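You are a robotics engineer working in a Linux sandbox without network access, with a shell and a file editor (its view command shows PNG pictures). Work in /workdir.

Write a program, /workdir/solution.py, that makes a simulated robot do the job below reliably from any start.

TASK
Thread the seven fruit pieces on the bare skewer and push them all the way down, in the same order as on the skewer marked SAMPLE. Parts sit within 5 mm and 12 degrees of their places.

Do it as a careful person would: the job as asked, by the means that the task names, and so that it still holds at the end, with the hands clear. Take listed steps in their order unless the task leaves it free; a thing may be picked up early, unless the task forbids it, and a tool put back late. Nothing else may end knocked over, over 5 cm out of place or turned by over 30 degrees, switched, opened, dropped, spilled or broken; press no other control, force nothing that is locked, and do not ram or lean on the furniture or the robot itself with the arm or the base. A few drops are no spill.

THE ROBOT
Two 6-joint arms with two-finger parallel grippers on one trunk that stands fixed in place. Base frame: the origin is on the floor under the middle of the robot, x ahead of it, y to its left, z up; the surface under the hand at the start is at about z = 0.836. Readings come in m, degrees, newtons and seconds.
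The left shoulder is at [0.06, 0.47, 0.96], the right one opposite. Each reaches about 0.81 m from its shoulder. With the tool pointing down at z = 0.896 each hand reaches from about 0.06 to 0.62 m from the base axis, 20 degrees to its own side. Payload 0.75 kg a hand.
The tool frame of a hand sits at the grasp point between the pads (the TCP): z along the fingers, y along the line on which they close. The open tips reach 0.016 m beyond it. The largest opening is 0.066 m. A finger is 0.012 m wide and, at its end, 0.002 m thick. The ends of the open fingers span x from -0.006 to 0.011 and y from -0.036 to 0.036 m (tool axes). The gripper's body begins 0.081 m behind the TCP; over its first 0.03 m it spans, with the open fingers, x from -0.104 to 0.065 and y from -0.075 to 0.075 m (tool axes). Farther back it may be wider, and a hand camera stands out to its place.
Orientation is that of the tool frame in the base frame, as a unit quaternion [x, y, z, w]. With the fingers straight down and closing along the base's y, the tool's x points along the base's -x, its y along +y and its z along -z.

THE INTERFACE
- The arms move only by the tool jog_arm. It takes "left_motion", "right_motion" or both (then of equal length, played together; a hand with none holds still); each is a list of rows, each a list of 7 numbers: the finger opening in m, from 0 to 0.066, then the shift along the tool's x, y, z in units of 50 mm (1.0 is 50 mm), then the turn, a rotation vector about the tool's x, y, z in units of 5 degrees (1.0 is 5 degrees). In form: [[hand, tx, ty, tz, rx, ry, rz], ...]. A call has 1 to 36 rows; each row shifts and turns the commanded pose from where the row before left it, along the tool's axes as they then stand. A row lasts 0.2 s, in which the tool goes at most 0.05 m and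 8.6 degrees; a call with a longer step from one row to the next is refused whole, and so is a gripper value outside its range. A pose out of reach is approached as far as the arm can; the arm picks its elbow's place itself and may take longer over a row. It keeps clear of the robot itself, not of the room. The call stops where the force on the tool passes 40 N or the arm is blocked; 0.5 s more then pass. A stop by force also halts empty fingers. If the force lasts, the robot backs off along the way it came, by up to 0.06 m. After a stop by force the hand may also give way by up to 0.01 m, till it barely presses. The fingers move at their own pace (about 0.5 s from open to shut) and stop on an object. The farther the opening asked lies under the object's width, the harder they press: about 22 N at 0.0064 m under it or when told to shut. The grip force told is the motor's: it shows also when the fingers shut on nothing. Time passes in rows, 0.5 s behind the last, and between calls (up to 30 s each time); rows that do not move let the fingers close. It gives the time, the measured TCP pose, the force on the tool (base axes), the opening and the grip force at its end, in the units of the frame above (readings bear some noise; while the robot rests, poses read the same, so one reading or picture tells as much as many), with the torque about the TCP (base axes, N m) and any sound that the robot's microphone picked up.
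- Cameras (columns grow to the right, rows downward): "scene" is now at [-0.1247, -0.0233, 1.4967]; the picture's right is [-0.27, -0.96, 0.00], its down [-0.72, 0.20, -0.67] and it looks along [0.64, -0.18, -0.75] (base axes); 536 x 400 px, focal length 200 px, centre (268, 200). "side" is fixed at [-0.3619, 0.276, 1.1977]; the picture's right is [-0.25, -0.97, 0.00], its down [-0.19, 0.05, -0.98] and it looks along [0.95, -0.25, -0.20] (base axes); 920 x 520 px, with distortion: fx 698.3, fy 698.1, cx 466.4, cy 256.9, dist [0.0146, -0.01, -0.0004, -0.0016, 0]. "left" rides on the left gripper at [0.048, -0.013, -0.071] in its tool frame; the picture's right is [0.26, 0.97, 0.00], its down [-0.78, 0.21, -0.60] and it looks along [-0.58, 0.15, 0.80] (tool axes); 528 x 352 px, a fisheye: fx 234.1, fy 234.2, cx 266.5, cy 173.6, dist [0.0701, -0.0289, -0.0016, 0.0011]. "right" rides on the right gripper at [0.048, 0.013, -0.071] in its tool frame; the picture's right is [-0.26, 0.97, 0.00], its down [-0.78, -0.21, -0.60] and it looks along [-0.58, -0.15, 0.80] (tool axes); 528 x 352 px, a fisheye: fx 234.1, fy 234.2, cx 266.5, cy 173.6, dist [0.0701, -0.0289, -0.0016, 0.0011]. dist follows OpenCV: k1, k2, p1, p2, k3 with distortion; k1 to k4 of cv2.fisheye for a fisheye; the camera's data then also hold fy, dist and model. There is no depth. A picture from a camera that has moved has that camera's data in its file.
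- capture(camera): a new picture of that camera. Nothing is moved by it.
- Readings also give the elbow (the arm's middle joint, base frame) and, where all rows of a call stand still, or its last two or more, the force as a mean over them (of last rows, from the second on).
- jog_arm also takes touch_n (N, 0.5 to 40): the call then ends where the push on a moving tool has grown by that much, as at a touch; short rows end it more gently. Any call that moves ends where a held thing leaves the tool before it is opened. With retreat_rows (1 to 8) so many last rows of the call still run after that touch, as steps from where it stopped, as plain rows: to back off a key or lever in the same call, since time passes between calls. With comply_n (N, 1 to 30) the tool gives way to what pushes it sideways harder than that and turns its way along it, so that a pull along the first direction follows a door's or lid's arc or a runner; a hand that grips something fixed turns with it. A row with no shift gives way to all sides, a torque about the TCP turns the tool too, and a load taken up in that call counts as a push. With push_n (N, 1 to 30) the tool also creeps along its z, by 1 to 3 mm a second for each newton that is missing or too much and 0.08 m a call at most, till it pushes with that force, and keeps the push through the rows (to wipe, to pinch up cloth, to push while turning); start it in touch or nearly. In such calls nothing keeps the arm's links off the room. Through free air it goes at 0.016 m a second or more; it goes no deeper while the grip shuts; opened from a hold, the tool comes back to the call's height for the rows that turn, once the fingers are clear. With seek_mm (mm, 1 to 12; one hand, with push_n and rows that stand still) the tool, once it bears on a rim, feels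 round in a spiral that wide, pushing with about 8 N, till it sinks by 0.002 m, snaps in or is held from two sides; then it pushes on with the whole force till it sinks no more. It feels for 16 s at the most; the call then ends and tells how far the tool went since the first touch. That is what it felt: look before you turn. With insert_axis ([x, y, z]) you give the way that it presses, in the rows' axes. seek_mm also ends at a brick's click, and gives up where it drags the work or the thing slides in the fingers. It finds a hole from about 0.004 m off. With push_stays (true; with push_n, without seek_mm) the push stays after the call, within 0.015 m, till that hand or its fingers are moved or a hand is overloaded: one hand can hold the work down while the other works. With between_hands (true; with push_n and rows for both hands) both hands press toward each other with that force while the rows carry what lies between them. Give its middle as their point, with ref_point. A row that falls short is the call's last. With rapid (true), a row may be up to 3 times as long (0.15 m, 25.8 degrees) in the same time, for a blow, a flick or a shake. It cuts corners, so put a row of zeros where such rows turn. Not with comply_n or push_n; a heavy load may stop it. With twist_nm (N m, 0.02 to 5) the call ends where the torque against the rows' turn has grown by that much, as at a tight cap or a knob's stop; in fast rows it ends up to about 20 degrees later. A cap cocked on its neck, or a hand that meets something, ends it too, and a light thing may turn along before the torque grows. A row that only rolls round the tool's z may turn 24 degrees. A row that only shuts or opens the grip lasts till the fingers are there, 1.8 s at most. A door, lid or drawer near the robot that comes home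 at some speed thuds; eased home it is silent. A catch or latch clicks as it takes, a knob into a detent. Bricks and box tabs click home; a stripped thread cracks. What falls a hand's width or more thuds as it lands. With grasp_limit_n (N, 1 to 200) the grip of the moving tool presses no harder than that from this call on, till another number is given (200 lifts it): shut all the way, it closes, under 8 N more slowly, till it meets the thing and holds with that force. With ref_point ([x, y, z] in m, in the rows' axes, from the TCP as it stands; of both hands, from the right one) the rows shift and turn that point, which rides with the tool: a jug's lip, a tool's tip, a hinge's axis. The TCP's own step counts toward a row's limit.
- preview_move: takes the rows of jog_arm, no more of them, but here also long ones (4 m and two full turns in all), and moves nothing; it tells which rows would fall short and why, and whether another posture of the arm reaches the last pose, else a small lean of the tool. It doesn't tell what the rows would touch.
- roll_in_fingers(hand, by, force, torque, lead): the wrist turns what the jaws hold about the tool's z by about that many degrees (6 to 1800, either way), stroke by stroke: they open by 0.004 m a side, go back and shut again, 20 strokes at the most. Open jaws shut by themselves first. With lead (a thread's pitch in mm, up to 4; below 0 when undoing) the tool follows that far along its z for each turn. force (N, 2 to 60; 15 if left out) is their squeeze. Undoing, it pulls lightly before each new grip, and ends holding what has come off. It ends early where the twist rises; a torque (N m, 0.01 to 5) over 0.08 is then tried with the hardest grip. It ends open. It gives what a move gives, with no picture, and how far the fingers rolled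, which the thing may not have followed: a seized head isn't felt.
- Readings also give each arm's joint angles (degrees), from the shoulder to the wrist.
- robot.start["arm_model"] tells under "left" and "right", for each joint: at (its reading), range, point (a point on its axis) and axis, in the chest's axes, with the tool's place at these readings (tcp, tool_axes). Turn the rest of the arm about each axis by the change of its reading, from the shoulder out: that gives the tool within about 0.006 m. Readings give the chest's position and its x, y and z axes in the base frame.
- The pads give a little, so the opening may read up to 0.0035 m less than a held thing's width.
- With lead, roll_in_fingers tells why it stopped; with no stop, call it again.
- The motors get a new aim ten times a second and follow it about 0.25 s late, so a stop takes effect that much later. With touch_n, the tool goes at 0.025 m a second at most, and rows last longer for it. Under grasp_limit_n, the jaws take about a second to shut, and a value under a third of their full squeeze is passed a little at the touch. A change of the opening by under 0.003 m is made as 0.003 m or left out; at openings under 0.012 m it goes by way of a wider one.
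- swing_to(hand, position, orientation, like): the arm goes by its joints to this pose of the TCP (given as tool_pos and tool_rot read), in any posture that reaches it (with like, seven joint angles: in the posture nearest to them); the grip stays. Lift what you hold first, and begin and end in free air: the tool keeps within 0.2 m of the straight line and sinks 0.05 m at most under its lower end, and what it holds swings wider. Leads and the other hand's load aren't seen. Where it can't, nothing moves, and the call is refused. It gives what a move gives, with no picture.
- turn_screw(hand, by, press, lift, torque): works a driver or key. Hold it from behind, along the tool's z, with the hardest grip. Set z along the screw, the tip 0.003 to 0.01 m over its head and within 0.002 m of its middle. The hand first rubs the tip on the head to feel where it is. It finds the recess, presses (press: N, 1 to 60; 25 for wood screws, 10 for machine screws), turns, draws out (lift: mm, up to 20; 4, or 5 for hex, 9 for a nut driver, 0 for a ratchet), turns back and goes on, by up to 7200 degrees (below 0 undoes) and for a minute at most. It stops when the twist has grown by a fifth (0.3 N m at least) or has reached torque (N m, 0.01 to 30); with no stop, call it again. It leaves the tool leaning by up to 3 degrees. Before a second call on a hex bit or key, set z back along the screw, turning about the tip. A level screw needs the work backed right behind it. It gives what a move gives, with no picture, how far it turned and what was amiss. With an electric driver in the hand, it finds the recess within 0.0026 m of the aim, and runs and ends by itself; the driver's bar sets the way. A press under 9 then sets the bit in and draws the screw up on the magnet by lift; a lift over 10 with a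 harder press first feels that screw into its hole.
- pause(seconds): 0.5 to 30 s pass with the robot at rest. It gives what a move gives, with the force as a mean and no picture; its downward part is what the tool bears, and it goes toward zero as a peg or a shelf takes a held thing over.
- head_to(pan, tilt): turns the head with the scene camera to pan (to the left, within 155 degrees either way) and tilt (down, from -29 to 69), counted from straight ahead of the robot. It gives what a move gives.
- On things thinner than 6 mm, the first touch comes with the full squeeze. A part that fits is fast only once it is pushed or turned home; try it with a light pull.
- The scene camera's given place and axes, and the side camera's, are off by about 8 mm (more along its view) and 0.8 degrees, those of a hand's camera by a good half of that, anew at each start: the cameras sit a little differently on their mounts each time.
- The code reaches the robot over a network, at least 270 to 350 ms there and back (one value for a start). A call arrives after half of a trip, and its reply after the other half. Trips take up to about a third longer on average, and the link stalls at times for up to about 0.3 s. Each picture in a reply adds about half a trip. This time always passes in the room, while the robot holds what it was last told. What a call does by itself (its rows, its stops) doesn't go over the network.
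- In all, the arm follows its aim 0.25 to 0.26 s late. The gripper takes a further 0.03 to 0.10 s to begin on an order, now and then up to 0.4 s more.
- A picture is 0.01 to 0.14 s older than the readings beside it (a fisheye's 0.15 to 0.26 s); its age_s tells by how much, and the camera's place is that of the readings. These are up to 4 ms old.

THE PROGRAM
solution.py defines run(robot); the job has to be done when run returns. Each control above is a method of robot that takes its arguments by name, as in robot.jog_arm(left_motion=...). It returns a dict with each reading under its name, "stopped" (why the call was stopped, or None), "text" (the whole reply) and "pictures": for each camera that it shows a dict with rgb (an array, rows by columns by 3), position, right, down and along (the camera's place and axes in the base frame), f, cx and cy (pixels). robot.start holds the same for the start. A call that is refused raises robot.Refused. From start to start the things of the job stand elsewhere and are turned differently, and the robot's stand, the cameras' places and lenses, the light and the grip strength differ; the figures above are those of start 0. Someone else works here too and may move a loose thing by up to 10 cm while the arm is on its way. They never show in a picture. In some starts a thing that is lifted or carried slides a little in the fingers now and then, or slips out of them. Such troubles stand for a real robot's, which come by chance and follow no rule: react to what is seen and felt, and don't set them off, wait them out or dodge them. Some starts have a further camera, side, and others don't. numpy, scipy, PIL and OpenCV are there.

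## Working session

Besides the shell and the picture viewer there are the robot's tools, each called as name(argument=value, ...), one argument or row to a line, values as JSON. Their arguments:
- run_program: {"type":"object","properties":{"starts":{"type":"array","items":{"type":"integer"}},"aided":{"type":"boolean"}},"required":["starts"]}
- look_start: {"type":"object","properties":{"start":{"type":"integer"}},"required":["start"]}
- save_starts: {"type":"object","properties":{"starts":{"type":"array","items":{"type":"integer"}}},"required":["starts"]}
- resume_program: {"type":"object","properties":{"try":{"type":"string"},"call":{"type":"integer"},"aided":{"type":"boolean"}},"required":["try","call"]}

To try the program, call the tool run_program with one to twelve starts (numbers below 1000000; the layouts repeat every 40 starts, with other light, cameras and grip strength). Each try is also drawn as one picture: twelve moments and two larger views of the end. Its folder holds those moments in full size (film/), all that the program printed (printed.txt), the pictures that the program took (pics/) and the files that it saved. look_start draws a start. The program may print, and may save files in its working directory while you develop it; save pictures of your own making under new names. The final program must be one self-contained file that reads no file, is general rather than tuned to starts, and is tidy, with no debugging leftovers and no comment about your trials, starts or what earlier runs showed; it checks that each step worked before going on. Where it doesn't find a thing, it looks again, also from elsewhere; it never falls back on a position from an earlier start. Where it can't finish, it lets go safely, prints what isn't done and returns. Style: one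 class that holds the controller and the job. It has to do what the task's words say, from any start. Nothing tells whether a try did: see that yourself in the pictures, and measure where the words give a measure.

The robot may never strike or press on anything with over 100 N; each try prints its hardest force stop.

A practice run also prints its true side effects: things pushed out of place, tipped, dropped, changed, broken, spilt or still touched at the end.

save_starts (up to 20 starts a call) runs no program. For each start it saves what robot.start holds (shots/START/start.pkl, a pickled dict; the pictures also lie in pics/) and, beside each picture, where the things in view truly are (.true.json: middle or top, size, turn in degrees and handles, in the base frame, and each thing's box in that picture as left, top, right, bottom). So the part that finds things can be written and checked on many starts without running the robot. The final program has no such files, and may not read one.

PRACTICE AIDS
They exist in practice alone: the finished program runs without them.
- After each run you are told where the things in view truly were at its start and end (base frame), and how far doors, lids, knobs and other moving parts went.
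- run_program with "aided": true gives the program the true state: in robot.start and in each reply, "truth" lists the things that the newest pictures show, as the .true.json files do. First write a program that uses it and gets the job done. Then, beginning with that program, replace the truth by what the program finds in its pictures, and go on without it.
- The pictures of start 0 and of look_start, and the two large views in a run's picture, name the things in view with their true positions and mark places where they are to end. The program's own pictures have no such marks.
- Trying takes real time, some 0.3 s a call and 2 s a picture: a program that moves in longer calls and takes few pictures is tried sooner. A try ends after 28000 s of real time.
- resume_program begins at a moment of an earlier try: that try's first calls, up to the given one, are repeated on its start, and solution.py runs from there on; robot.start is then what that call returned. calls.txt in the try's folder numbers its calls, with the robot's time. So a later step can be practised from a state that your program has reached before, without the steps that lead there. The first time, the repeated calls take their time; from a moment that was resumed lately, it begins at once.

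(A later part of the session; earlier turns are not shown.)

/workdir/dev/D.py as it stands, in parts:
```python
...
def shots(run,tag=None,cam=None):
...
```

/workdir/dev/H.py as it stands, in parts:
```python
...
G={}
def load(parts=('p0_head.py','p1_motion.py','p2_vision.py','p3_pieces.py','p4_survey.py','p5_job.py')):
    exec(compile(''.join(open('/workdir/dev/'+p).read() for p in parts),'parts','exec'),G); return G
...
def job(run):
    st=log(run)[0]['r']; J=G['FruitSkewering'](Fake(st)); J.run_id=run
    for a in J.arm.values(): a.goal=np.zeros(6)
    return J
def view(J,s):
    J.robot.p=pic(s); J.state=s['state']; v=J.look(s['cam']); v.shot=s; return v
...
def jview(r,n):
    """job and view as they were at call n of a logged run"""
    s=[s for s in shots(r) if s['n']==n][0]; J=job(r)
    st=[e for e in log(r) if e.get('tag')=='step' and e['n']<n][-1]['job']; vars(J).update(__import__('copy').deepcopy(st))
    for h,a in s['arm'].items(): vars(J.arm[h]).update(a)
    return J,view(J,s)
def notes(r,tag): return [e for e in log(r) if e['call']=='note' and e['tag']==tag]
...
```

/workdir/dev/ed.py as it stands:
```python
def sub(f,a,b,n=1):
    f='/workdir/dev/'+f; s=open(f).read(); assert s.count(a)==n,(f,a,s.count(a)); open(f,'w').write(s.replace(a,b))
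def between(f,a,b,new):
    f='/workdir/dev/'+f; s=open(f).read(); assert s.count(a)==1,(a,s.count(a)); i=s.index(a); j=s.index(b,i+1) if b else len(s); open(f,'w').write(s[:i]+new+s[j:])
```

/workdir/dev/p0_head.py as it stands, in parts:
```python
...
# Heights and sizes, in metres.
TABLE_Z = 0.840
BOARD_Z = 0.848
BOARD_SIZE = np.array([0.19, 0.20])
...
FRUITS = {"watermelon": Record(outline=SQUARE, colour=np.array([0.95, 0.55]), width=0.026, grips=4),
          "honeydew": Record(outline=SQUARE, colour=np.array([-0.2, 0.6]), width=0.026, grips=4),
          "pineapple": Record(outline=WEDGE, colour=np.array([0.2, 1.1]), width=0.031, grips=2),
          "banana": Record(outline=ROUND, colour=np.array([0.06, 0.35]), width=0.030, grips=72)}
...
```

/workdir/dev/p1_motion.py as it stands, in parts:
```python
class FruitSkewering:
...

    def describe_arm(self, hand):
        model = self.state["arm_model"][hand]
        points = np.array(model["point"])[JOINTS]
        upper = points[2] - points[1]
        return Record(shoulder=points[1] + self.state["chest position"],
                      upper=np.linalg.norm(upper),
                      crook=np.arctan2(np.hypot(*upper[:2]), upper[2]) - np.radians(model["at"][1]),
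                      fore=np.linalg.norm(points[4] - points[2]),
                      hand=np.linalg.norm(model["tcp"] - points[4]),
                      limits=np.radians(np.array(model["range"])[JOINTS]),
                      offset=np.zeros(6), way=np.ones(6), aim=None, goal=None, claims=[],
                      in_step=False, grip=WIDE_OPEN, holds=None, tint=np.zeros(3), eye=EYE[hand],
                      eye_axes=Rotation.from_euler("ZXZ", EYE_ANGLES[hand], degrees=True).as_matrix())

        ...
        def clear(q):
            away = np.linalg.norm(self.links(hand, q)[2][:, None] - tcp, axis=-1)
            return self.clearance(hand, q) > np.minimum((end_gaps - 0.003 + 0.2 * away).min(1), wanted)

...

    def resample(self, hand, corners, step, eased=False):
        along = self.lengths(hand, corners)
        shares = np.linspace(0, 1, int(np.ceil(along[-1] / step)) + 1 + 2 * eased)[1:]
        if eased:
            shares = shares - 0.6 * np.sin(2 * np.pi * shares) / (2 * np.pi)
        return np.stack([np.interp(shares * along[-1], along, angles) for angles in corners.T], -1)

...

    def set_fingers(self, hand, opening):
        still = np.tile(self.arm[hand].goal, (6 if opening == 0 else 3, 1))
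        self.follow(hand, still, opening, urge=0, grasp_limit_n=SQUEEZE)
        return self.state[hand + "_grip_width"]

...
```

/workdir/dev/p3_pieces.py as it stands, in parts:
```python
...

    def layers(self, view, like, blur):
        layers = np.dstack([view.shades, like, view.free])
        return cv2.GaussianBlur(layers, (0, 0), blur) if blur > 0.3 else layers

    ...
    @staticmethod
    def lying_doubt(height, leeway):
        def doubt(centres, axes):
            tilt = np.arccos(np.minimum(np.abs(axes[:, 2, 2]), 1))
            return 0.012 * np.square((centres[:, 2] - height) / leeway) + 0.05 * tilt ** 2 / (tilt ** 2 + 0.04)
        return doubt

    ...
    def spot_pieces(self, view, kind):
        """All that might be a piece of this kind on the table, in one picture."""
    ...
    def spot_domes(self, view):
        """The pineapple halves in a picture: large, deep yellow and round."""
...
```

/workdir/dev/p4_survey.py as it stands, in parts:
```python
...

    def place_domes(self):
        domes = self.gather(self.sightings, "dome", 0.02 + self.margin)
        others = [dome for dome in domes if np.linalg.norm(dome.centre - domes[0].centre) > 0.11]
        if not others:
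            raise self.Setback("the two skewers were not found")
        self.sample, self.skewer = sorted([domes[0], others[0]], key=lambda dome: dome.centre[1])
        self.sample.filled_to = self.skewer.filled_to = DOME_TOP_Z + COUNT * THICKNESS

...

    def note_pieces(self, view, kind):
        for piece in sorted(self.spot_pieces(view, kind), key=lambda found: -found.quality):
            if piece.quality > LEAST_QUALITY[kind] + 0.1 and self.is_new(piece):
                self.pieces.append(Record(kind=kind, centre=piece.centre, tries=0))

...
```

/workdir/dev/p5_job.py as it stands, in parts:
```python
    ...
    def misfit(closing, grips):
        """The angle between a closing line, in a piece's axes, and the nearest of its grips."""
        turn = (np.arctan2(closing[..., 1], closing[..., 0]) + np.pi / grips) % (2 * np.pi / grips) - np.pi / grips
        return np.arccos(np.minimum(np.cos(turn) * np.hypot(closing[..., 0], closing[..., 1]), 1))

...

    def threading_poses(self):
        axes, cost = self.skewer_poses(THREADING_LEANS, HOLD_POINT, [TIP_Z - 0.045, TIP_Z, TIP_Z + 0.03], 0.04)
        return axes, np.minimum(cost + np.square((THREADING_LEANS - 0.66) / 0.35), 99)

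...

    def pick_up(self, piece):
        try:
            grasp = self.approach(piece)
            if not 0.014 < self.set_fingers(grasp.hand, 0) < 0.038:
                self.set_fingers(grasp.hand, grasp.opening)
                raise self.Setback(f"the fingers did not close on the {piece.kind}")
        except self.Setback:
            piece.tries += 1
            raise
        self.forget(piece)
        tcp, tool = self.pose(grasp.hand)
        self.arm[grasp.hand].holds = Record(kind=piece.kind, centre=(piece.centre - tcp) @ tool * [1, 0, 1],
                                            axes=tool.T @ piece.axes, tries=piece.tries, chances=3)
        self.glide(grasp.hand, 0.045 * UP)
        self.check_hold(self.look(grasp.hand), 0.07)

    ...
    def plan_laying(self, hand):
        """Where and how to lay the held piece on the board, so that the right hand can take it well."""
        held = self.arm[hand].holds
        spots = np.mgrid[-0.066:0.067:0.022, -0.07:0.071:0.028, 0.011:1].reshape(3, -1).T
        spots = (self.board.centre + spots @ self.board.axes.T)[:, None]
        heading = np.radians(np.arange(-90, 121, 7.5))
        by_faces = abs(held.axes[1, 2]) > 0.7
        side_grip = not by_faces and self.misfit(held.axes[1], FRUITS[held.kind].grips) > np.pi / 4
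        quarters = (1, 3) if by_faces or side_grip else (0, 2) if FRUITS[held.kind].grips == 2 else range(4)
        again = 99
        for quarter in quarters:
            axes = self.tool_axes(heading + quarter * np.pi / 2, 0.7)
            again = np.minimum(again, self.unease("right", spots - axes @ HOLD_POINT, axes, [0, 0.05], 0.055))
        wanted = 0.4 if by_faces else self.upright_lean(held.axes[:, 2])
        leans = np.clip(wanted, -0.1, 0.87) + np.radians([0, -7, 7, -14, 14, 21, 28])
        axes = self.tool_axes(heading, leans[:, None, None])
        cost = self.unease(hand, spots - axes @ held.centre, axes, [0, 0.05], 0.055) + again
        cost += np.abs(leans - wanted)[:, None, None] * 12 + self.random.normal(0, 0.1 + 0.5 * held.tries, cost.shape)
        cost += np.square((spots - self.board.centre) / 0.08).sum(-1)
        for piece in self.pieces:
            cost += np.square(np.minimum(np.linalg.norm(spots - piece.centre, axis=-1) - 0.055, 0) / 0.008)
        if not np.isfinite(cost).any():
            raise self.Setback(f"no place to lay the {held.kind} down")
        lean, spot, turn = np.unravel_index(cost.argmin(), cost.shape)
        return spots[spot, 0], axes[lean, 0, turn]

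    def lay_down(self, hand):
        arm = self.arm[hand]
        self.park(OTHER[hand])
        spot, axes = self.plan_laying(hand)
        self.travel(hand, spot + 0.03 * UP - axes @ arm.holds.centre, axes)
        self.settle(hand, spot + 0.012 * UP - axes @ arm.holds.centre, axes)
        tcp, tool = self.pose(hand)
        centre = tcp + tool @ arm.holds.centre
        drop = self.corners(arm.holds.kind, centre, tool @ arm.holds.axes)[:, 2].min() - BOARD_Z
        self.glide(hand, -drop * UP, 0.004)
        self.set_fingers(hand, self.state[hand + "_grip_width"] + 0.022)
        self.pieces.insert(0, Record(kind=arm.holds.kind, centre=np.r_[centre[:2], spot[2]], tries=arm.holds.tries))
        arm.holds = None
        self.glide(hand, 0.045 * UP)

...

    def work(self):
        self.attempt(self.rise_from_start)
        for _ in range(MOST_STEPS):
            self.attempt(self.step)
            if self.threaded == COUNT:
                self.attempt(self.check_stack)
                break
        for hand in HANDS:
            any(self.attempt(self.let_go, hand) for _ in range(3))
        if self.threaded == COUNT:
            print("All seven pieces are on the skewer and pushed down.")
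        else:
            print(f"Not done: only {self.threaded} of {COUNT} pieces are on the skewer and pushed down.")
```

```bash
cd /workdir/dev; python3 - <<'E'
from ed import *
sub('p0_head.py','TABLE_Z = 0.840\n','')
between('p5_job.py','        side_grip = not by_faces','        again = 99','''        grips = FRUITS[held.kind].grips
        if by_faces or (grips == 2 and self.misfit(held.axes[1], grips) > np.pi / 4):
            quarters = [1, 3]
        else:
            quarters = [0, 2] if grips == 2 else [0, 1, 2, 3]
''')
def doc(f,head,text): sub(f,head+'\n',head+'\n        """'+text+'"""\n')
doc('p1_motion.py','    def describe_arm(self, hand):',"An arm's measures, and what is learnt about it and its camera during the job.")
doc('p1_motion.py','    def resample(self, hand, corners, step, eased=False):','Joint angles along a way, about `step` apart.')
doc('p1_motion.py','    def set_fingers(self, hand, opening):','Opens the fingers or shuts them gently; gives the opening that they reach.')
doc('p3_pieces.py','    def layers(self, view, like, blur):','A picture as `match` takes it: its shades, the likeness, and where no finger hides it.')
doc('p3_pieces.py','    def lying_doubt(height, leeway):','What speaks against a piece lying tilted, or off this height.')
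doc('p4_survey.py','    def place_domes(self):','Places the two pineapple halves; which one bears the sample is settled by `read_order`.')
doc('p4_survey.py','    def note_pieces(self, view, kind):','Adds to the list the new pieces of a kind that a picture shows.')
doc('p5_job.py','    def threading_poses(self):',"The right hand's best axes over the skewer for each lean, and their cost.")
doc('p5_job.py','    def pick_up(self, piece):','Grasps and lifts a piece, and checks how it sits in the fingers.')
doc('p5_job.py','    def lay_down(self, hand):','Lays the held piece on the board and lists it there.')
doc('p5_job.py','    def work(self):','Does the whole job, and leaves both hands empty and clear.')
E
sh m6.sh "range(40)"; python3 build.py p0_head.py p1_motion.py p2_vision.py p3_pieces.py p4_survey.py p5_job.py p6_run.py; cp /workdir/solution.py final.py; tail -5 /workdir/solution.py; python3 t_m.py 23s8 bare | head -2
python3 - <<'E'
from H import *
J,v=jview('23s8',45); print(len(J.spot_domes(v)),[(p.kind,round(p.quality,2)) for k in G['FRUITS'] for p in J.spot_pieces(v,k)])
J,v=jview('23s8',3+notes('23s8','step')[0]['n']-1) if 0 else (J,v)
s=[s for s in shots('23s8') if s['n']<12][1]; print([(d.centre,round(float(d.quality),2)) for d in J.spot_domes(view(J,s))])
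E
```

```text
7 18s c235 p125 d0.22 s0.97 relays 2 1x Setback: no clear way for the right arm.
29 22s c257 p133 d0.22 s1.00 relays 4 1x Setback: no clear way for the right arm.
40 time 15.4 relays 2.15
            print(f"Not done: only {self.threaded} of {COUNT} pieces are on the skewer and pushed down.")


def run(robot):
    FruitSkewering(robot).work()
None -> 0 [0.474, -0.182, 0.955] -91.0 []
0 [('watermelon', np.float64(1.33)), ('watermelon', np.float64(1.04)), ('watermelon', np.float64(1.13)), ('watermelon', np.float64(1.29)), ('watermelon', np.float64(1.31)), ('pineapple', np.float64(1.21)), ('pineapple', np.float64(1.08)), ('pineapple', np.float64(0.95)), ('pineapple', np.float64(0.39)), ('pineapple', np.float64(0.69))]
[(array([ 0.47 , -0.184,  0.87 ]), 0.52), (array([ 0.419, -0.375,  0.87 ]), 0.41)]
```

run_program(
  starts=[62,63,64,66,67,68,70,71,73,74,76,77],
  aided=false,
)

```text
start 62: the program ran to its end; ended at 867 s after 413 calls; force stops 0; side effects: none; picture: runs/027_start62/film.png
truly, at the start (base frame, m): pineapple half with the bare skewer middle [0.44, -0.13, 0.955], turned -90.0 degrees; pineapple wedge middle [0.372, 0.202, 0.85], turned -177.0 degrees; watermelon cube middle [0.434, 0.072, 0.858], turned -156.0 degrees; banana slice middle [0.341, -0.055, 0.85], turned 7.0 degrees; pineapple wedge middle [0.498, 0.164, 0.858], turned -42.0 degrees; honeydew cube middle [0.306, 0.096, 0.85], turned 92.0 degrees; watermelon cube middle [0.508, 0.028, 0.858], turned 75.0 degrees; pineapple wedge middle [0.428, -0.036, 0.854], turned -176.0 degrees; small white fruit board middle [0.43, 0.075, 0.844], turned -90.0 degrees; sample fruit skewer middle [0.461, -0.331, 0.955], turned -90.0 degrees; ice lolly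 mould middle [0.617, 0.155, 0.888], turned -90.0 degrees; ice lolly mould middle [0.617, 0.215, 0.888], turned -90.0 degrees; measuring jug middle [0.645, -0.115, 0.913], turned -110.0 degrees; ice lolly mould middle [0.617, 0.275, 0.888], turned -90.0 degrees; lolly stick middle [0.625, 0.072, 0.844], turned -90.0 degrees; lolly stick middle [0.624, -0.002, 0.844], turned -89.0 degrees
truly, at the end (base frame, m): pineapple half with the bare skewer middle [0.44, -0.13, 0.955], turned -90.0 degrees; pineapple wedge middle [0.439, -0.129, 1.029], turned 143.0 degrees; watermelon cube middle [0.44, -0.13, 0.934], turned -128.0 degrees; banana slice middle [0.44, -0.13, 0.953], turned -69.0 degrees; pineapple wedge middle [0.441, -0.13, 0.915], turned -41.0 degrees; honeydew cube middle [0.44, -0.13, 0.991], turned 145.0 degrees; watermelon cube middle [0.44, -0.13, 1.01], turned 118.0 degrees; pineapple wedge middle [0.441, -0.13, 0.972], turned -37.0 degrees; sample fruit skewer middle [0.461, -0.331, 0.955], turned -90.0 degrees; small white fruit board middle [0.43, 0.075, 0.844], turned -90.0 degrees; kitchen scale tare button middle [0.574, -0.365, 0.859], slid to -0.0 (shut 0.0, open 0.002); ice lolly mould middle [0.617, 0.275, 0.888], turned -90.0 degrees; ice lolly mould middle [0.617, 0.215, 0.888], turned -90.0 degrees; dial middle [0.62, -0.49, 0.888], turned to 0.0 degrees (shut 0.0, open 355.0); pineapple chunk middle [0.612, 0.437, 0.859], turned -42.0 degrees
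truly, parts that move: kitchen scale tare button slides from 0 (shut) to 2 (open) mm: -0 at the start, -0 to -0 on the way, -0 at the end; dial turns from 0 (shut) to 355 (open) degrees: 0 at the start, 0 to 0 on the way, 0 at the end; blender speed dial turns from 0 (shut) to 120 (open) degrees: 0 at the start, 0 to 0 on the way, 0 at the end
All seven pieces are on the skewer and pushed down.

start 63: the program ran to its end; ended at 2581 s after 1372 calls; force stops 0; side effects: none; picture: runs/027_start63/film.png
truly, at the start (base frame, m): pineapple half with the bare skewer middle [0.44, -0.03, 0.955], turned -90.0 degrees; pineapple wedge middle [0.321, 0.262, 0.852], turned 114.0 degrees; watermelon cube middle [0.341, -0.05, 0.85], turned 136.0 degrees; banana slice middle [0.378, 0.102, 0.858], turned -167.0 degrees; pineapple wedge middle [0.397, 0.186, 0.858], turned -37.0 degrees; honeydew cube middle [0.321, 0.188, 0.854], turned 157.0 degrees; watermelon cube middle [0.32, 0.032, 0.85], turned -145.0 degrees; pineapple wedge middle [0.404, 0.296, 0.85], turned 163.0 degrees; small white fruit board middle [0.43, 0.175, 0.844], turned -90.0 degrees; sample fruit skewer middle [0.457, -0.223, 0.955], turned -90.0 degrees; ice lolly mould middle [0.617, 0.255, 0.888], turned -90.0 degrees; ice lolly mould middle [0.617, 0.315, 0.888], turned -90.0 degrees; lolly stick middle [0.624, 0.142, 0.844], turned -91.0 degrees; lolly stick middle [0.625, 0.172, 0.844], turned -90.0 degrees; lolly stick middle [0.624, 0.127, 0.844], turned -89.0 degrees; lolly stick middle [0.627, 0.157, 0.844], turned -89.0 degrees
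truly, at the end (base frame, m): pineapple half with the bare skewer middle [0.439, -0.031, 0.955], turned -90.0 degrees; pineapple wedge middle [0.44, -0.032, 0.915], turned -37.0 degrees; watermelon cube middle [0.439, -0.031, 0.934], turned 144.0 degrees; banana slice middle [0.439, -0.031, 0.953], turned 146.0 degrees; pineapple wedge middle [0.397, 0.185, 0.858], turned -38.0 degrees; honeydew cube middle [0.32, 0.188, 0.854], turned 159.0 degrees; watermelon cube middle [0.364, 0.178, 0.862], turned 149.0 degrees; pineapple wedge middle [0.404, 0.296, 0.85], turned 163.0 degrees; small white fruit board middle [0.43, 0.173, 0.844], turned -90.0 degrees; sample fruit skewer middle [0.457, -0.223, 0.955], turned -90.0 degrees; ice lolly mould middle [0.617, 0.315, 0.888], turned -90.0 degrees; ice lolly mould middle [0.617, 0.375, 0.888], turned -90.0 degrees; ice lolly mould middle [0.617, 0.255, 0.888], turned -90.0 degrees; dial middle [0.62, -0.39, 0.888], turned to 0.0 degrees (shut 0.0, open 355.0); kitchen scale tare button middle [0.574, -0.265, 0.859], slid to -0.0 (shut 0.0, open 0.002)
truly, parts that move: kitchen scale tare button slides from 0 (shut) to 2 (open) mm: -0 at the start, -0 to -0 on the way, -0 at the end; dial turns from 0 (shut) to 355 (open) degrees: 0 at the start, 0 to 0 on the way, 0 at the end; blender speed dial turns from 0 (shut) to 120 (open) degrees: 0 at the start, 0 to 0 on the way, 0 at the end
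Setback: the left camera does not see the other hand's fingers.
Setback: the left camera does not see the other hand's fingers.
Setback: the left camera does not see the other hand's fingers.
Setback: the left camera does not see the other hand's fingers.
Setback: the left camera does not see the other hand's fingers.
Setback: the left camera does not see the other hand's fingers.
Setback: the left camera does not see the other hand's fingers.
Setback: the left camera does not see the other hand's fingers.
Setback: no pineapple where one was seen.
Setback: no way to grasp the pineapple.
Setback: no pineapple where one was seen.
Setback: no way to grasp the pineapple.
Setback: no way to grasp the pineapple.
Setback: no way to grasp the pineapple.
Setback: no way to grasp the pineapple.
Setback: no way to grasp the pineapple.
Setback: no way to grasp the pineapple.
Setback: no way to grasp the pineapple.
Setback: no way to grasp the pineapple.
Setback: no way to grasp the pineapple.
Setback: no way to grasp the pineapple.
Setback: no way to grasp the pineapple.
Setback: no way to grasp the pineapple.
Setback: no way to grasp the pineapple.
Setback: no way to grasp the pineapple.
Setback: no way to grasp the pineapple.
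Setback: no way to grasp the pineapple.
Setback: no way to grasp the pineapple.
Setback: no way to grasp the pineapple.
Setback: no way to grasp the pineapple.
Setback: no way to grasp the pineapple.
Setback: no way to grasp the pineapple.
Setback: no way to grasp the pineapple.
Setback: no way to grasp the pineapple.
Setback: no way to grasp the pineapple.
Setback: no way to grasp the pineapple.
Setback: no way to grasp the pineapple.
Setback: no way to grasp the pineapple.
Setback: no way to grasp the pineapple.
Setback: no way to grasp the pineapple.
Setback: no way to grasp the pineapple.
Setback: no way to grasp the pineapple.
Setback: no way to grasp the pineapple.
Setback: no way to grasp the pineapple.
Setback: no way to grasp the pineapple.
Setback: no way to grasp the pineapple.
Setback: no way to grasp the pineapple.
Setback: no way to grasp the pineapple.
Setback: no way to grasp the pineapple.
Setback: no way to grasp the pineapple.
Setback: no way to grasp the pineapple.
Setback: no way to grasp the pineapple.
Setback: no way to grasp the pineapple.
Setback: no way to grasp the pineapple.
Setback: no way to grasp the pineapple.
Setback: no way to grasp the pineapple.
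Not done: only 3 of 7 pieces are on the skewer and pushed down.

start 64: the program ran to its end; ended at 880 s after 434 calls; force stops 0; side effects: none; picture: runs/027_start64/film.png
truly, at the start (base frame, m): pineapple half with the bare skewer middle [0.44, -0.13, 0.955], turned -90.0 degrees; pineapple wedge middle [0.345, 0.0, 0.858], turned -72.0 degrees; watermelon cube middle [0.329, -0.096, 0.85], turned 90.0 degrees; banana slice middle [0.428, 0.114, 0.858], turned 34.0 degrees; pineapple wedge middle [0.547, 0.095, 0.85], turned -130.0 degrees; honeydew cube middle [0.417, 0.194, 0.852], turned 37.0 degrees; watermelon cube middle [0.343, 0.19, 0.853], turned -33.0 degrees; pineapple wedge middle [0.326, 0.121, 0.854], turned 170.0 degrees; small white fruit board middle [0.43, 0.075, 0.844], turned -90.0 degrees; sample fruit skewer middle [0.455, -0.33, 0.955], turned -90.0 degrees; ice lolly mould middle [0.617, 0.155, 0.888], turned -90.0 degrees; ice lolly mould middle [0.617, 0.215, 0.888], turned -90.0 degrees; lolly stick middle [0.625, 0.072, 0.844], turned -90.0 degrees; lolly stick middle [0.623, 0.042, 0.844], turned -91.0 degrees; lolly stick middle [0.627, 0.057, 0.844], turned -89.0 degrees; lolly stick middle [0.624, 0.027, 0.844], turned -89.0 degrees
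truly, at the end (base frame, m): pineapple half with the bare skewer middle [0.44, -0.13, 0.955], turned -90.0 degrees; pineapple wedge middle [0.441, -0.131, 0.972], turned -36.0 degrees; watermelon cube middle [0.44, -0.13, 0.934], turned -143.0 degrees; banana slice middle [0.441, -0.13, 0.953], turned 11.0 degrees; pineapple wedge middle [0.441, -0.131, 0.915], turned -44.0 degrees; honeydew cube middle [0.44, -0.13, 0.991], turned -132.0 degrees; watermelon cube middle [0.44, -0.13, 1.01], turned -36.0 degrees; pineapple wedge middle [0.439, -0.13, 1.029], turned 134.0 degrees; sample fruit skewer middle [0.455, -0.33, 0.955], turned -90.0 degrees; small white fruit board middle [0.429, 0.076, 0.844], turned -90.0 degrees; ice lolly mould middle [0.617, 0.275, 0.888], turned -90.0 degrees; ice lolly mould middle [0.617, 0.215, 0.888], turned -90.0 degrees; dial middle [0.62, -0.49, 0.888], turned to 0.0 degrees (shut 0.0, open 355.0)
truly, parts that move: dial turns from 0 (shut) to 355 (open) degrees: 0 at the start, 0 to 0 on the way, 0 at the end; blender speed dial turns from 0 (shut) to 120 (open) degrees: 0 at the start, 0 to 0 on the way, 0 at the end; kitchen scale tare button slides from 0 (shut) to 2 (open) mm: -0 at the start, -0 to -0 on the way, -0 at the end
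All seven pieces are on the skewer and pushed down.

start 66: the program ran to its end; ended at 1692 s after 691 calls; force stops 0; side effects: none; picture: runs/027_start66/film.png
truly, at the start (base frame, m): pineapple half with the bare skewer middle [0.44, -0.13, 0.955], turned -90.0 degrees; pineapple wedge middle [0.407, 0.227, 0.85], turned 104.0 degrees; watermelon cube middle [0.501, 0.162, 0.858], turned 117.0 degrees; banana slice middle [0.387, 0.098, 0.858], turned 145.0 degrees; pineapple wedge middle [0.323, 0.114, 0.852], turned -46.0 degrees; honeydew cube middle [0.546, 0.024, 0.852], turned 131.0 degrees; watermelon cube middle [0.302, 0.028, 0.847], turned 90.0 degrees; pineapple wedge middle [0.364, -0.033, 0.855], turned -79.0 degrees; small white fruit board middle [0.43, 0.075, 0.844], turned -90.0 degrees; ice lolly mould middle [0.617, 0.155, 0.888], turned -90.0 degrees; ice lolly mould middle [0.617, 0.215, 0.888], turned -90.0 degrees; ice lolly mould middle [0.617, 0.275, 0.888], turned -90.0 degrees; sample fruit skewer middle [0.452, -0.333, 0.955], turned -91.0 degrees; lolly mould stand middle [0.64, 0.215, 0.863], turned -90.0 degrees; ice lolly mould middle [0.663, 0.155, 0.888], turned -90.0 degrees; ice lolly mould middle [0.663, 0.215, 0.888], turned -90.0 degrees
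truly, at the end (base frame, m): pineapple half with the bare skewer middle [0.44, -0.13, 0.955], turned -90.0 degrees; pineapple wedge middle [0.441, -0.13, 0.972], turned -34.0 degrees; watermelon cube middle [0.44, -0.13, 0.934], turned 133.0 degrees; banana slice middle [0.44, -0.13, 0.953], turned 135.0 degrees; pineapple wedge middle [0.323, 0.114, 0.852], turned -46.0 degrees; honeydew cube middle [0.44, -0.13, 0.991], turned -132.0 degrees; watermelon cube middle [0.148, -0.075, 0.059], turned 51.0 degrees; pineapple wedge middle [0.441, -0.131, 0.915], turned -47.0 degrees; sample fruit skewer middle [0.452, -0.333, 0.955], turned -91.0 degrees; small white fruit board middle [0.429, 0.073, 0.844], turned -90.0 degrees; ice lolly mould middle [0.617, 0.275, 0.888], turned -90.0 degrees; dial middle [0.62, -0.49, 0.888], turned to 0.0 degrees (shut 0.0, open 355.0); ice lolly mould middle [0.617, 0.215, 0.888], turned -90.0 degrees
truly, parts that move: dial turns from 0 (shut) to 355 (open) degrees: 0 at the start, 0 to 0 on the way, 0 at the end; kitchen scale tare button slides from 0 (shut) to 2 (open) mm: -0 at the start, -0 to -0 on the way, -0 at the end; blender speed dial turns from 0 (shut) to 120 (open) degrees: 0 at the start, 0 to 0 on the way, 0 at the end
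Setback: no honeydew where one was seen.
Setback: the fingers did not get round the watermelon.
Setback: the fingers did not get round the watermelon.
Setback: the fingers did not get round the watermelon.
Setback: the fingers did not get round the watermelon.
Setback: the fingers did not get round the watermelon.
Setback: no watermelon where one was seen.
Setback: no clear way for the right arm.
Setback: no watermelon where one was seen.
Setback: no watermelon where one was seen.
Setback: no watermelon where one was seen.
Setback: no watermelon where one was seen.
Not done: only 5 of 7 pieces are on the skewer and pushed down.

start 67: the program ran to its end; ended at 997 s after 481 calls; force stops 0; side effects: none; picture: runs/027_start67/film.png
truly, at the start (base frame, m): pineapple half with the bare skewer middle [0.44, -0.13, 0.955], turned -90.0 degrees; pineapple wedge middle [0.345, -0.033, 0.855], turned -133.0 degrees; watermelon cube middle [0.512, 0.205, 0.85], turned 0.0 degrees; banana slice middle [0.356, 0.087, 0.858], turned -22.0 degrees; pineapple wedge middle [0.498, 0.028, 0.858], turned 69.0 degrees; honeydew cube middle [0.462, 0.209, 0.85], turned 18.0 degrees; watermelon cube middle [0.322, 0.163, 0.852], turned -61.0 degrees; pineapple wedge middle [0.513, 0.149, 0.858], turned -67.0 degrees; small white fruit board middle [0.43, 0.075, 0.844], turned -90.0 degrees; sample fruit skewer middle [0.416, -0.329, 0.955], turned -91.0 degrees; ice lolly mould middle [0.617, 0.155, 0.888], turned -90.0 degrees; ice lolly mould middle [0.617, 0.215, 0.888], turned -90.0 degrees; ice lolly mould middle [0.617, 0.275, 0.888], turned -90.0 degrees; measuring jug middle [0.645, -0.115, 0.913], turned -110.0 degrees; lolly mould stand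 middle [0.64, 0.215, 0.863], turned -90.0 degrees; ice lolly mould middle [0.663, 0.155, 0.888], turned -90.0 degrees
truly, at the end (base frame, m): pineapple half with the bare skewer middle [0.441, -0.129, 0.955], turned -90.0 degrees; pineapple wedge middle [0.441, -0.13, 1.03], turned -42.0 degrees; watermelon cube middle [0.441, -0.129, 1.011], turned -29.0 degrees; banana slice middle [0.441, -0.129, 0.954], turned -32.0 degrees; pineapple wedge middle [0.44, -0.128, 0.973], turned 115.0 degrees; honeydew cube middle [0.441, -0.129, 0.992], turned 36.0 degrees; watermelon cube middle [0.441, -0.129, 0.935], turned -40.0 degrees; pineapple wedge middle [0.441, -0.13, 0.916], turned -41.0 degrees; sample fruit skewer middle [0.416, -0.329, 0.955], turned -91.0 degrees; small white fruit board middle [0.43, 0.078, 0.844], turned -90.0 degrees; kitchen scale tare button middle [0.574, -0.365, 0.859], slid to -0.0 (shut 0.0, open 0.002); ice lolly mould middle [0.617, 0.275, 0.888], turned -90.0 degrees; dial middle [0.62, -0.49, 0.888], turned to 0.0 degrees (shut 0.0, open 355.0)
truly, parts that move: kitchen scale tare button slides from 0 (shut) to 2 (open) mm: -0 at the start, -0 to -0 on the way, -0 at the end; dial turns from 0 (shut) to 355 (open) degrees: 0 at the start, 0 to 0 on the way, 0 at the end
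Setback: the fingers did not get round the pineapple.
Setback: stopped in row 20 (right hand): the held thing left the tool; the commanded pose is now the measured one.
All seven pieces are on the skewer and pushed down.

start 68: the program ran to its end; ended at 1981 s after 1286 calls; force stops 0; side effects: none; picture: runs/027_start68/film.png
truly, at the start (base frame, m): pineapple half with the bare skewer middle [0.49, -0.13, 0.955], turned -90.0 degrees; pineapple wedge middle [0.555, 0.212, 0.85], turned -168.0 degrees; watermelon cube middle [0.49, 0.19, 0.853], turned 105.0 degrees; banana slice middle [0.555, 0.035, 0.858], turned 36.0 degrees; pineapple wedge middle [0.388, 0.184, 0.854], turned 35.0 degrees; honeydew cube middle [0.362, -0.045, 0.85], turned 26.0 degrees; watermelon cube middle [0.508, 0.086, 0.858], turned 66.0 degrees; pineapple wedge middle [0.568, 0.142, 0.858], turned 153.0 degrees; small white fruit board middle [0.48, 0.075, 0.844], turned -90.0 degrees; sample fruit skewer middle [0.484, -0.333, 0.955], turned -88.0 degrees; ice lolly mould middle [0.667, 0.155, 0.888], turned -90.0 degrees; ice lolly mould middle [0.667, 0.215, 0.888], turned -90.0 degrees; ice lolly mould middle [0.667, 0.275, 0.888], turned -90.0 degrees; lolly mould stand middle [0.69, 0.215, 0.863], turned -90.0 degrees; lolly stick middle [0.675, 0.072, 0.844], turned -90.0 degrees; ice lolly mould middle [0.713, 0.155, 0.888], turned -90.0 degrees
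truly, at the end (base frame, m): pineapple half with the bare skewer middle [0.49, -0.13, 0.955], turned -90.0 degrees; pineapple wedge middle [0.555, 0.212, 0.85], turned -168.0 degrees; watermelon cube middle [0.49, 0.19, 0.853], turned 105.0 degrees; banana slice middle [0.555, 0.035, 0.858], turned 36.0 degrees; pineapple wedge middle [0.388, 0.184, 0.854], turned 35.0 degrees; honeydew cube middle [0.362, -0.045, 0.85], turned 26.0 degrees; watermelon cube middle [0.508, 0.086, 0.858], turned 66.0 degrees; pineapple wedge middle [0.568, 0.142, 0.858], turned 153.0 degrees; sample fruit skewer middle [0.484, -0.333, 0.955], turned -88.0 degrees; small white fruit board middle [0.48, 0.075, 0.844], turned -90.0 degrees
truly, parts that move: kitchen scale tare button slides from 0 (shut) to 2 (open) mm: -0 at the start, -0 to -0 on the way, -0 at the end
 were not found.
Setback: the two skewers were not found.
Setback: the two skewers were not found.
Setback: the two skewers were not found.
Setback: the two skewers were not found.
Setback: the two skewers were not found.
Setback: the two skewers were not found.
Setback: the two skewers were not found.
Setback: the two skewers were not found.
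Setback: the two skewers were not found.
Setback: the two skewers were not found.
Setback: the two skewers were not found.
Setback: the two skewers were not found.
Setback: the two skewers were not found.
Setback: the two skewers were not found.
Setback: the two skewers were not found.
Setback: the two skewers were not found.
Setback: the two skewers were not found.
Setback: the two skewers were not found.
Setback: the two skewers were not found.
Setback: the two skewers were not found.
Setback: the two skewers were not found.
Setback: the two skewers were not found.
Setback: the two skewers were not found.
Setback: the two skewers were not found.
Setback: the two skewers were not found.
Setback: the two skewers were not found.
Setback: the two skewers were not found.
Setback: the two skewers were not found.
Setback: the two skewers were not found.
Setback: the two skewers were not found.
Setback: the two skewers were not found.
Setback: the two skewers were not found.
Setback: the two skewers were not found.
Setback: the two skewers were not found.
Setback: the two skewers were not found.
Setback: the two skewers were not found.
Setback: the two skewers were not found.
Setback: the two skewers were not found.
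Setback: the two skewers were not found.
Setback: the two skewers were not found.
Setback: the two skewers were not found.
Setback: the two skewers were not found.
Setback: the two skewers were not found.
Setback: the two skewers were not found.
Setback: the two skewers were not found.
Setback: the two skewers were not found.
Setback: the two skewers were not found.
Setback: the two skewers were not found.
Setback: the two skewers were not found.
Setback: the two skewers were not found.
Setback: the two skewers were not found.
Setback: the two skewers were not found.
Setback: the two skewers were not found.
Setback: the two skewers were not found.
Setback: the two skewers were not found.
Setback: the two skewers were not found.
Setback: the two skewers were not found.
Setback: the two skewers were not found.
Setback: the two skewers were not found.
Not done: only 0 of 7 pieces are on the skewer and pushed down.

start 70: the program ran to its end; ended at 858 s after 429 calls; force stops 0; side effects: none; picture: runs/027_start70/film.png
truly, at the start (base frame, m): pineapple half with the bare skewer middle [0.44, -0.18, 0.955], turned -90.0 degrees; pineapple wedge middle [0.338, 0.003, 0.858], turned -177.0 degrees; watermelon cube middle [0.453, 0.12, 0.858], turned -153.0 degrees; banana slice middle [0.333, 0.155, 0.85], turned -151.0 degrees; pineapple wedge middle [0.533, 0.142, 0.85], turned -151.0 degrees; honeydew cube middle [0.471, 0.175, 0.85], turned 82.0 degrees; watermelon cube middle [0.53, -0.07, 0.854], turned -10.0 degrees; pineapple wedge middle [0.311, -0.051, 0.85], turned 154.0 degrees; small white fruit board middle [0.43, 0.025, 0.844], turned -90.0 degrees; sample fruit skewer middle [0.461, -0.379, 0.955], turned -92.0 degrees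; ice lolly mould middle [0.617, 0.105, 0.888], turned -90.0 degrees; ice lolly mould middle [0.617, 0.165, 0.888], turned -90.0 degrees; measuring jug middle [0.645, -0.165, 0.913], turned -110.0 degrees; ice lolly mould middle [0.617, 0.225, 0.888], turned -90.0 degrees; lolly mould stand middle [0.64, 0.165, 0.863], turned -90.0 degrees; lolly stick middle [0.624, -0.052, 0.844], turned -89.0 degrees
truly, at the end (base frame, m): pineapple half with the bare skewer middle [0.44, -0.18, 0.955], turned -90.0 degrees; pineapple wedge middle [0.439, -0.179, 1.03], turned 127.0 degrees; watermelon cube middle [0.44, -0.18, 0.935], turned -140.0 degrees; banana slice middle [0.44, -0.18, 0.954], turned -179.0 degrees; pineapple wedge middle [0.44, -0.179, 0.916], turned 98.0 degrees; honeydew cube middle [0.44, -0.18, 0.992], turned -139.0 degrees; watermelon cube middle [0.44, -0.18, 1.011], turned 30.0 degrees; pineapple wedge middle [0.439, -0.179, 0.973], turned 143.0 degrees; sample fruit skewer middle [0.461, -0.379, 0.955], turned -92.0 degrees; pineapple chunk middle [0.612, 0.387, 0.859], turned -42.0 degrees; ice lolly mould middle [0.617, 0.225, 0.888], turned -90.0 degrees; small white fruit board middle [0.431, 0.024, 0.844], turned -91.0 degrees
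truly, parts that move: kitchen scale tare button slides from 0 (shut) to 2 (open) mm: -0 at the start, -0 to -0 on the way, -0 at the end; dial turns from 0 (shut) to 355 (open) degrees: 0 at the start, 0 to 0 on the way, 0 at the end; blender speed dial turns from 0 (shut) to 120 (open) degrees: 0 at the start, 0 to 0 on the way, 0 at the end
All seven pieces are on the skewer and pushed down.

start 71: the simulator could not run this start; take another

start 73: the program ran to its end; ended at 992 s after 487 calls; force stops 0; side effects: none; picture: runs/027_start73/film.png
truly, at the start (base frame, m): pineapple half with the bare skewer middle [0.457, -0.176, 0.955], turned 17.0 degrees; pineapple wedge middle [0.362, 0.225, 0.85], turned 114.0 degrees; watermelon cube middle [0.318, 0.074, 0.846], turned -90.0 degrees; banana slice middle [0.458, 0.065, 0.858], turned 74.0 degrees; pineapple wedge middle [0.546, 0.023, 0.853], turned 118.0 degrees; honeydew cube middle [0.38, 0.022, 0.858], turned 92.0 degrees; watermelon cube middle [0.45, 0.192, 0.852], turned -122.0 degrees; pineapple wedge middle [0.434, -0.033, 0.855], turned 99.0 degrees; small white fruit board middle [0.43, 0.075, 0.844], turned -90.0 degrees; sample fruit skewer middle [0.455, -0.33, 0.955], turned -90.0 degrees; measuring jug middle [0.645, -0.115, 0.913], turned -110.0 degrees; kitchen scale tare button middle [0.574, -0.365, 0.859], slid to -0.0 (shut 0.0, open 0.002); ice lolly mould middle [0.617, 0.155, 0.888], turned -90.0 degrees; ice lolly mould middle [0.617, 0.215, 0.888], turned -90.0 degrees; lolly stick middle [0.625, 0.072, 0.844], turned -90.0 degrees; lolly stick middle [0.623, 0.042, 0.844], turned -91.0 degrees
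truly, at the end (base frame, m): pineapple half with the bare skewer middle [0.457, -0.175, 0.955], turned 17.0 degrees; pineapple wedge middle [0.458, -0.176, 1.029], turned -51.0 degrees; watermelon cube middle [0.457, -0.175, 0.933], turned -128.0 degrees; banana slice middle [0.457, -0.175, 0.952], turned 42.0 degrees; pineapple wedge middle [0.457, -0.174, 0.914], turned 113.0 degrees; honeydew cube middle [0.457, -0.175, 0.991], turned 115.0 degrees; watermelon cube middle [0.457, -0.175, 1.01], turned 43.0 degrees; pineapple wedge middle [0.456, -0.174, 0.972], turned 114.0 degrees; sample fruit skewer middle [0.455, -0.33, 0.955], turned -90.0 degrees; small white fruit board middle [0.426, 0.079, 0.844], turned -90.0 degrees; kitchen scale tare button middle [0.574, -0.365, 0.859], slid to -0.0 (shut 0.0, open 0.002); ice lolly mould middle [0.617, 0.275, 0.888], turned -90.0 degrees; ice lolly mould middle [0.617, 0.215, 0.888], turned -90.0 degrees; dial middle [0.62, -0.49, 0.888], turned to 0.0 degrees (shut 0.0, open 355.0); pineapple chunk middle [0.612, 0.437, 0.859], turned -42.0 degrees
truly, parts that move: kitchen scale tare button slides from 0 (shut) to 2 (open) mm: -0 at the start, -0 to -0 on the way, -0 at the end; dial turns from 0 (shut) to 355 (open) degrees: 0 at the start, 0 to 0 on the way, 0 at the end; blender speed dial turns from 0 (shut) to 120 (open) degrees: 0 at the start, 0 to 0 on the way, 0 at the end
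Setback: stopped in row 3 (left hand): the held thing left the tool; the commanded pose is now the measured one.
Setback: no pineapple where one was seen.
All seven pieces are on the skewer and pushed down.

start 74: the program ran to its end; ended at 881 s after 427 calls; force stops 0; side effects: none; picture: runs/027_start74/film.png
truly, at the start (base frame, m): pineapple half with the bare skewer middle [0.426, -0.161, 0.955], turned -90.0 degrees; pineapple wedge middle [0.394, 0.189, 0.85], turned 162.0 degrees; watermelon cube middle [0.351, 0.089, 0.858], turned 67.0 degrees; banana slice middle [0.489, 0.105, 0.858], turned 7.0 degrees; pineapple wedge middle [0.497, 0.179, 0.856], turned 144.0 degrees; honeydew cube middle [0.446, -0.016, 0.858], turned -142.0 degrees; watermelon cube middle [0.325, -0.076, 0.846], turned 90.0 degrees; pineapple wedge middle [0.424, 0.099, 0.858], turned -5.0 degrees; sample fruit skewer middle [0.455, -0.33, 0.955], turned -90.0 degrees; small white fruit board middle [0.43, 0.075, 0.844], turned -90.0 degrees; kitchen scale tare button middle [0.574, -0.365, 0.859], slid to -0.0 (shut 0.0, open 0.002); measuring jug middle [0.645, -0.115, 0.913], turned -110.0 degrees; kitchen scale middle [0.66, -0.31, 0.849], turned -90.0 degrees; ice lolly mould middle [0.617, 0.155, 0.888], turned -90.0 degrees; ice lolly mould middle [0.617, 0.215, 0.888], turned -90.0 degrees; lolly stick middle [0.624, -0.002, 0.844], turned -89.0 degrees
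truly, at the end (base frame, m): pineapple half with the bare skewer middle [0.426, -0.161, 0.955], turned -90.0 degrees; pineapple wedge middle [0.425, -0.161, 1.029], turned 143.0 degrees; watermelon cube middle [0.426, -0.161, 0.934], turned 38.0 degrees; banana slice middle [0.427, -0.161, 0.953], turned 4.0 degrees; pineapple wedge middle [0.425, -0.161, 0.915], turned 135.0 degrees; honeydew cube middle [0.426, -0.161, 0.991], turned -136.0 degrees; watermelon cube middle [0.426, -0.161, 1.01], turned 35.0 degrees; pineapple wedge middle [0.427, -0.162, 0.972], turned -36.0 degrees; sample fruit skewer middle [0.455, -0.33, 0.955], turned -90.0 degrees; kitchen scale tare button middle [0.574, -0.365, 0.859], slid to -0.0 (shut 0.0, open 0.002); small white fruit board middle [0.429, 0.074, 0.844], turned -90.0 degrees; ice lolly mould middle [0.617, 0.275, 0.888], turned -90.0 degrees; dial middle [0.62, -0.49, 0.888], turned to 0.0 degrees (shut 0.0, open 355.0)
truly, parts that move: kitchen scale tare button slides from 0 (shut) to 2 (open) mm: -0 at the start, -0 to -0 on the way, -0 at the end; dial turns from 0 (shut) to 355 (open) degrees: 0 at the start, 0 to 0 on the way, 0 at the end; blender speed dial turns from 0 (shut) to 120 (open) degrees: 0 at the start, 0 to 0 on the way, 0 at the end
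Setback: the fingers did not get round the pineapple.
Setback: the pineapple is not seen in the fingers.
All seven pieces are on the skewer and pushed down.

start 76: the program ran to its end; ended at 961 s after 449 calls; force stops 0; side effects: none; picture: runs/027_start76/film.png
truly, at the start (base frame, m): pineapple half with the bare skewer middle [0.44, -0.18, 0.955], turned -90.0 degrees; pineapple wedge middle [0.346, -0.018, 0.858], turned -94.0 degrees; watermelon cube middle [0.471, 0.038, 0.858], turned -67.0 degrees; banana slice middle [0.327, -0.142, 0.85], turned 34.0 degrees; pineapple wedge middle [0.443, 0.15, 0.85], turned 89.0 degrees; honeydew cube middle [0.377, 0.134, 0.854], turned 180.0 degrees; watermelon cube middle [0.417, 0.049, 0.858], turned -179.0 degrees; pineapple wedge middle [0.529, -0.008, 0.857], turned -62.0 degrees; small white fruit board middle [0.43, 0.025, 0.844], turned -90.0 degrees; sample fruit skewer middle [0.445, -0.38, 0.955], turned -89.0 degrees; ice lolly mould middle [0.617, 0.105, 0.888], turned -90.0 degrees; ice lolly mould middle [0.617, 0.165, 0.888], turned -90.0 degrees; ice lolly mould middle [0.617, 0.225, 0.888], turned -90.0 degrees; lolly mould stand middle [0.64, 0.165, 0.863], turned -90.0 degrees; lolly stick middle [0.625, 0.022, 0.844], turned -90.0 degrees; measuring jug middle [0.645, -0.165, 0.913], turned -110.0 degrees
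truly, at the end (base frame, m): pineapple half with the bare skewer middle [0.44, -0.18, 0.955], turned -90.0 degrees; pineapple wedge middle [0.441, -0.181, 0.915], turned -47.0 degrees; watermelon cube middle [0.44, -0.18, 0.934], turned -49.0 degrees; banana slice middle [0.441, -0.18, 0.953], turned 148.0 degrees; pineapple wedge middle [0.441, -0.18, 0.972], turned -37.0 degrees; honeydew cube middle [0.44, -0.18, 0.991], turned 114.0 degrees; watermelon cube middle [0.44, -0.18, 1.01], turned 131.0 degrees; pineapple wedge middle [0.44, -0.179, 1.029], turned 126.0 degrees; sample fruit skewer middle [0.445, -0.38, 0.955], turned -89.0 degrees; kitchen scale tare button middle [0.574, -0.415, 0.859], slid to -0.0 (shut 0.0, open 0.002); pineapple chunk middle [0.612, 0.387, 0.859], turned -42.0 degrees; ice lolly mould middle [0.617, 0.225, 0.888], turned -90.0 degrees; small white fruit board middle [0.43, 0.025, 0.844], turned -90.0 degrees; pineapple chunk middle [0.622, 0.416, 0.861], turned -86.0 degrees; pineapple chunk middle [0.617, 0.441, 0.862], turned 3.0 degrees
truly, parts that move: kitchen scale tare button slides from 0 (shut) to 2 (open) mm: -0 at the start, -0 to -0 on the way, -0 at the end; dial turns from 0 (shut) to 355 (open) degrees: 0 at the start, 0 to 0 on the way, 0 at the end; blender speed dial turns from 0 (shut) to 120 (open) degrees: 0 at the start, 0 to 0 on the way, 0 at the end
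Setback: the left camera does not see the other hand's fingers.
Setback: stopped in row 6 (right hand): the held thing left the tool; the commanded pose is now the measured one.
All seven pieces are on the skewer and pushed down.

start 77: the program ran to its end; ended at 774 s after 374 calls; force stops 0; side effects: none; picture: runs/027_start77/film.png
truly, at the start (base frame, m): pineapple half with the bare skewer middle [0.44, -0.23, 0.955], turned -90.0 degrees; pineapple wedge middle [0.328, 0.086, 0.85], turned 28.0 degrees; watermelon cube middle [0.429, 0.118, 0.85], turned -54.0 degrees; banana slice middle [0.425, 0.032, 0.858], turned -123.0 degrees; pineapple wedge middle [0.319, -0.195, 0.85], turned 115.0 degrees; honeydew cube middle [0.325, -0.133, 0.849], turned -9.0 degrees; watermelon cube middle [0.345, -0.032, 0.858], turned 79.0 degrees; pineapple wedge middle [0.348, 0.017, 0.858], turned -178.0 degrees; small white fruit board middle [0.43, -0.025, 0.844], turned -90.0 degrees; sample fruit skewer middle [0.453, -0.431, 0.955], turned -94.0 degrees; ice lolly mould middle [0.617, 0.055, 0.888], turned -90.0 degrees; ice lolly mould middle [0.617, 0.115, 0.888], turned -90.0 degrees; lolly stick middle [0.625, -0.028, 0.844], turned -90.0 degrees; lolly stick middle [0.623, -0.058, 0.844], turned -91.0 degrees; lolly stick middle [0.627, -0.043, 0.844], turned -89.0 degrees; lolly stick middle [0.624, -0.073, 0.844], turned -89.0 degrees
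truly, at the end (base frame, m): pineapple half with the bare skewer middle [0.44, -0.23, 0.955], turned -90.0 degrees; pineapple wedge middle [0.441, -0.231, 1.03], turned -65.0 degrees; watermelon cube middle [0.44, -0.23, 1.011], turned -55.0 degrees; banana slice middle [0.44, -0.23, 0.954], turned -138.0 degrees; pineapple wedge middle [0.441, -0.231, 0.973], turned -39.0 degrees; honeydew cube middle [0.44, -0.23, 0.992], turned 137.0 degrees; watermelon cube middle [0.441, -0.23, 0.935], turned 138.0 degrees; pineapple wedge middle [0.44, -0.229, 0.916], turned 131.0 degrees; sample fruit skewer middle [0.453, -0.431, 0.955], turned -94.0 degrees; kitchen scale tare button middle [0.574, -0.465, 0.859], slid to -0.0 (shut 0.0, open 0.002)
truly, parts that move: kitchen scale tare button slides from 0 (shut) to 2 (open) mm: -0 at the start, -0 to -0 on the way, -0 at the end; dial turns from 0 (shut) to 355 (open) degrees: 0 at the start, 0 to 0 on the way, 0 at the end; blender speed dial turns from 0 (shut) to 120 (open) degrees: 0 at the start, 0 to 0 on the way, 0 at the end
All seven pieces are on the skewer and pushed down.
```

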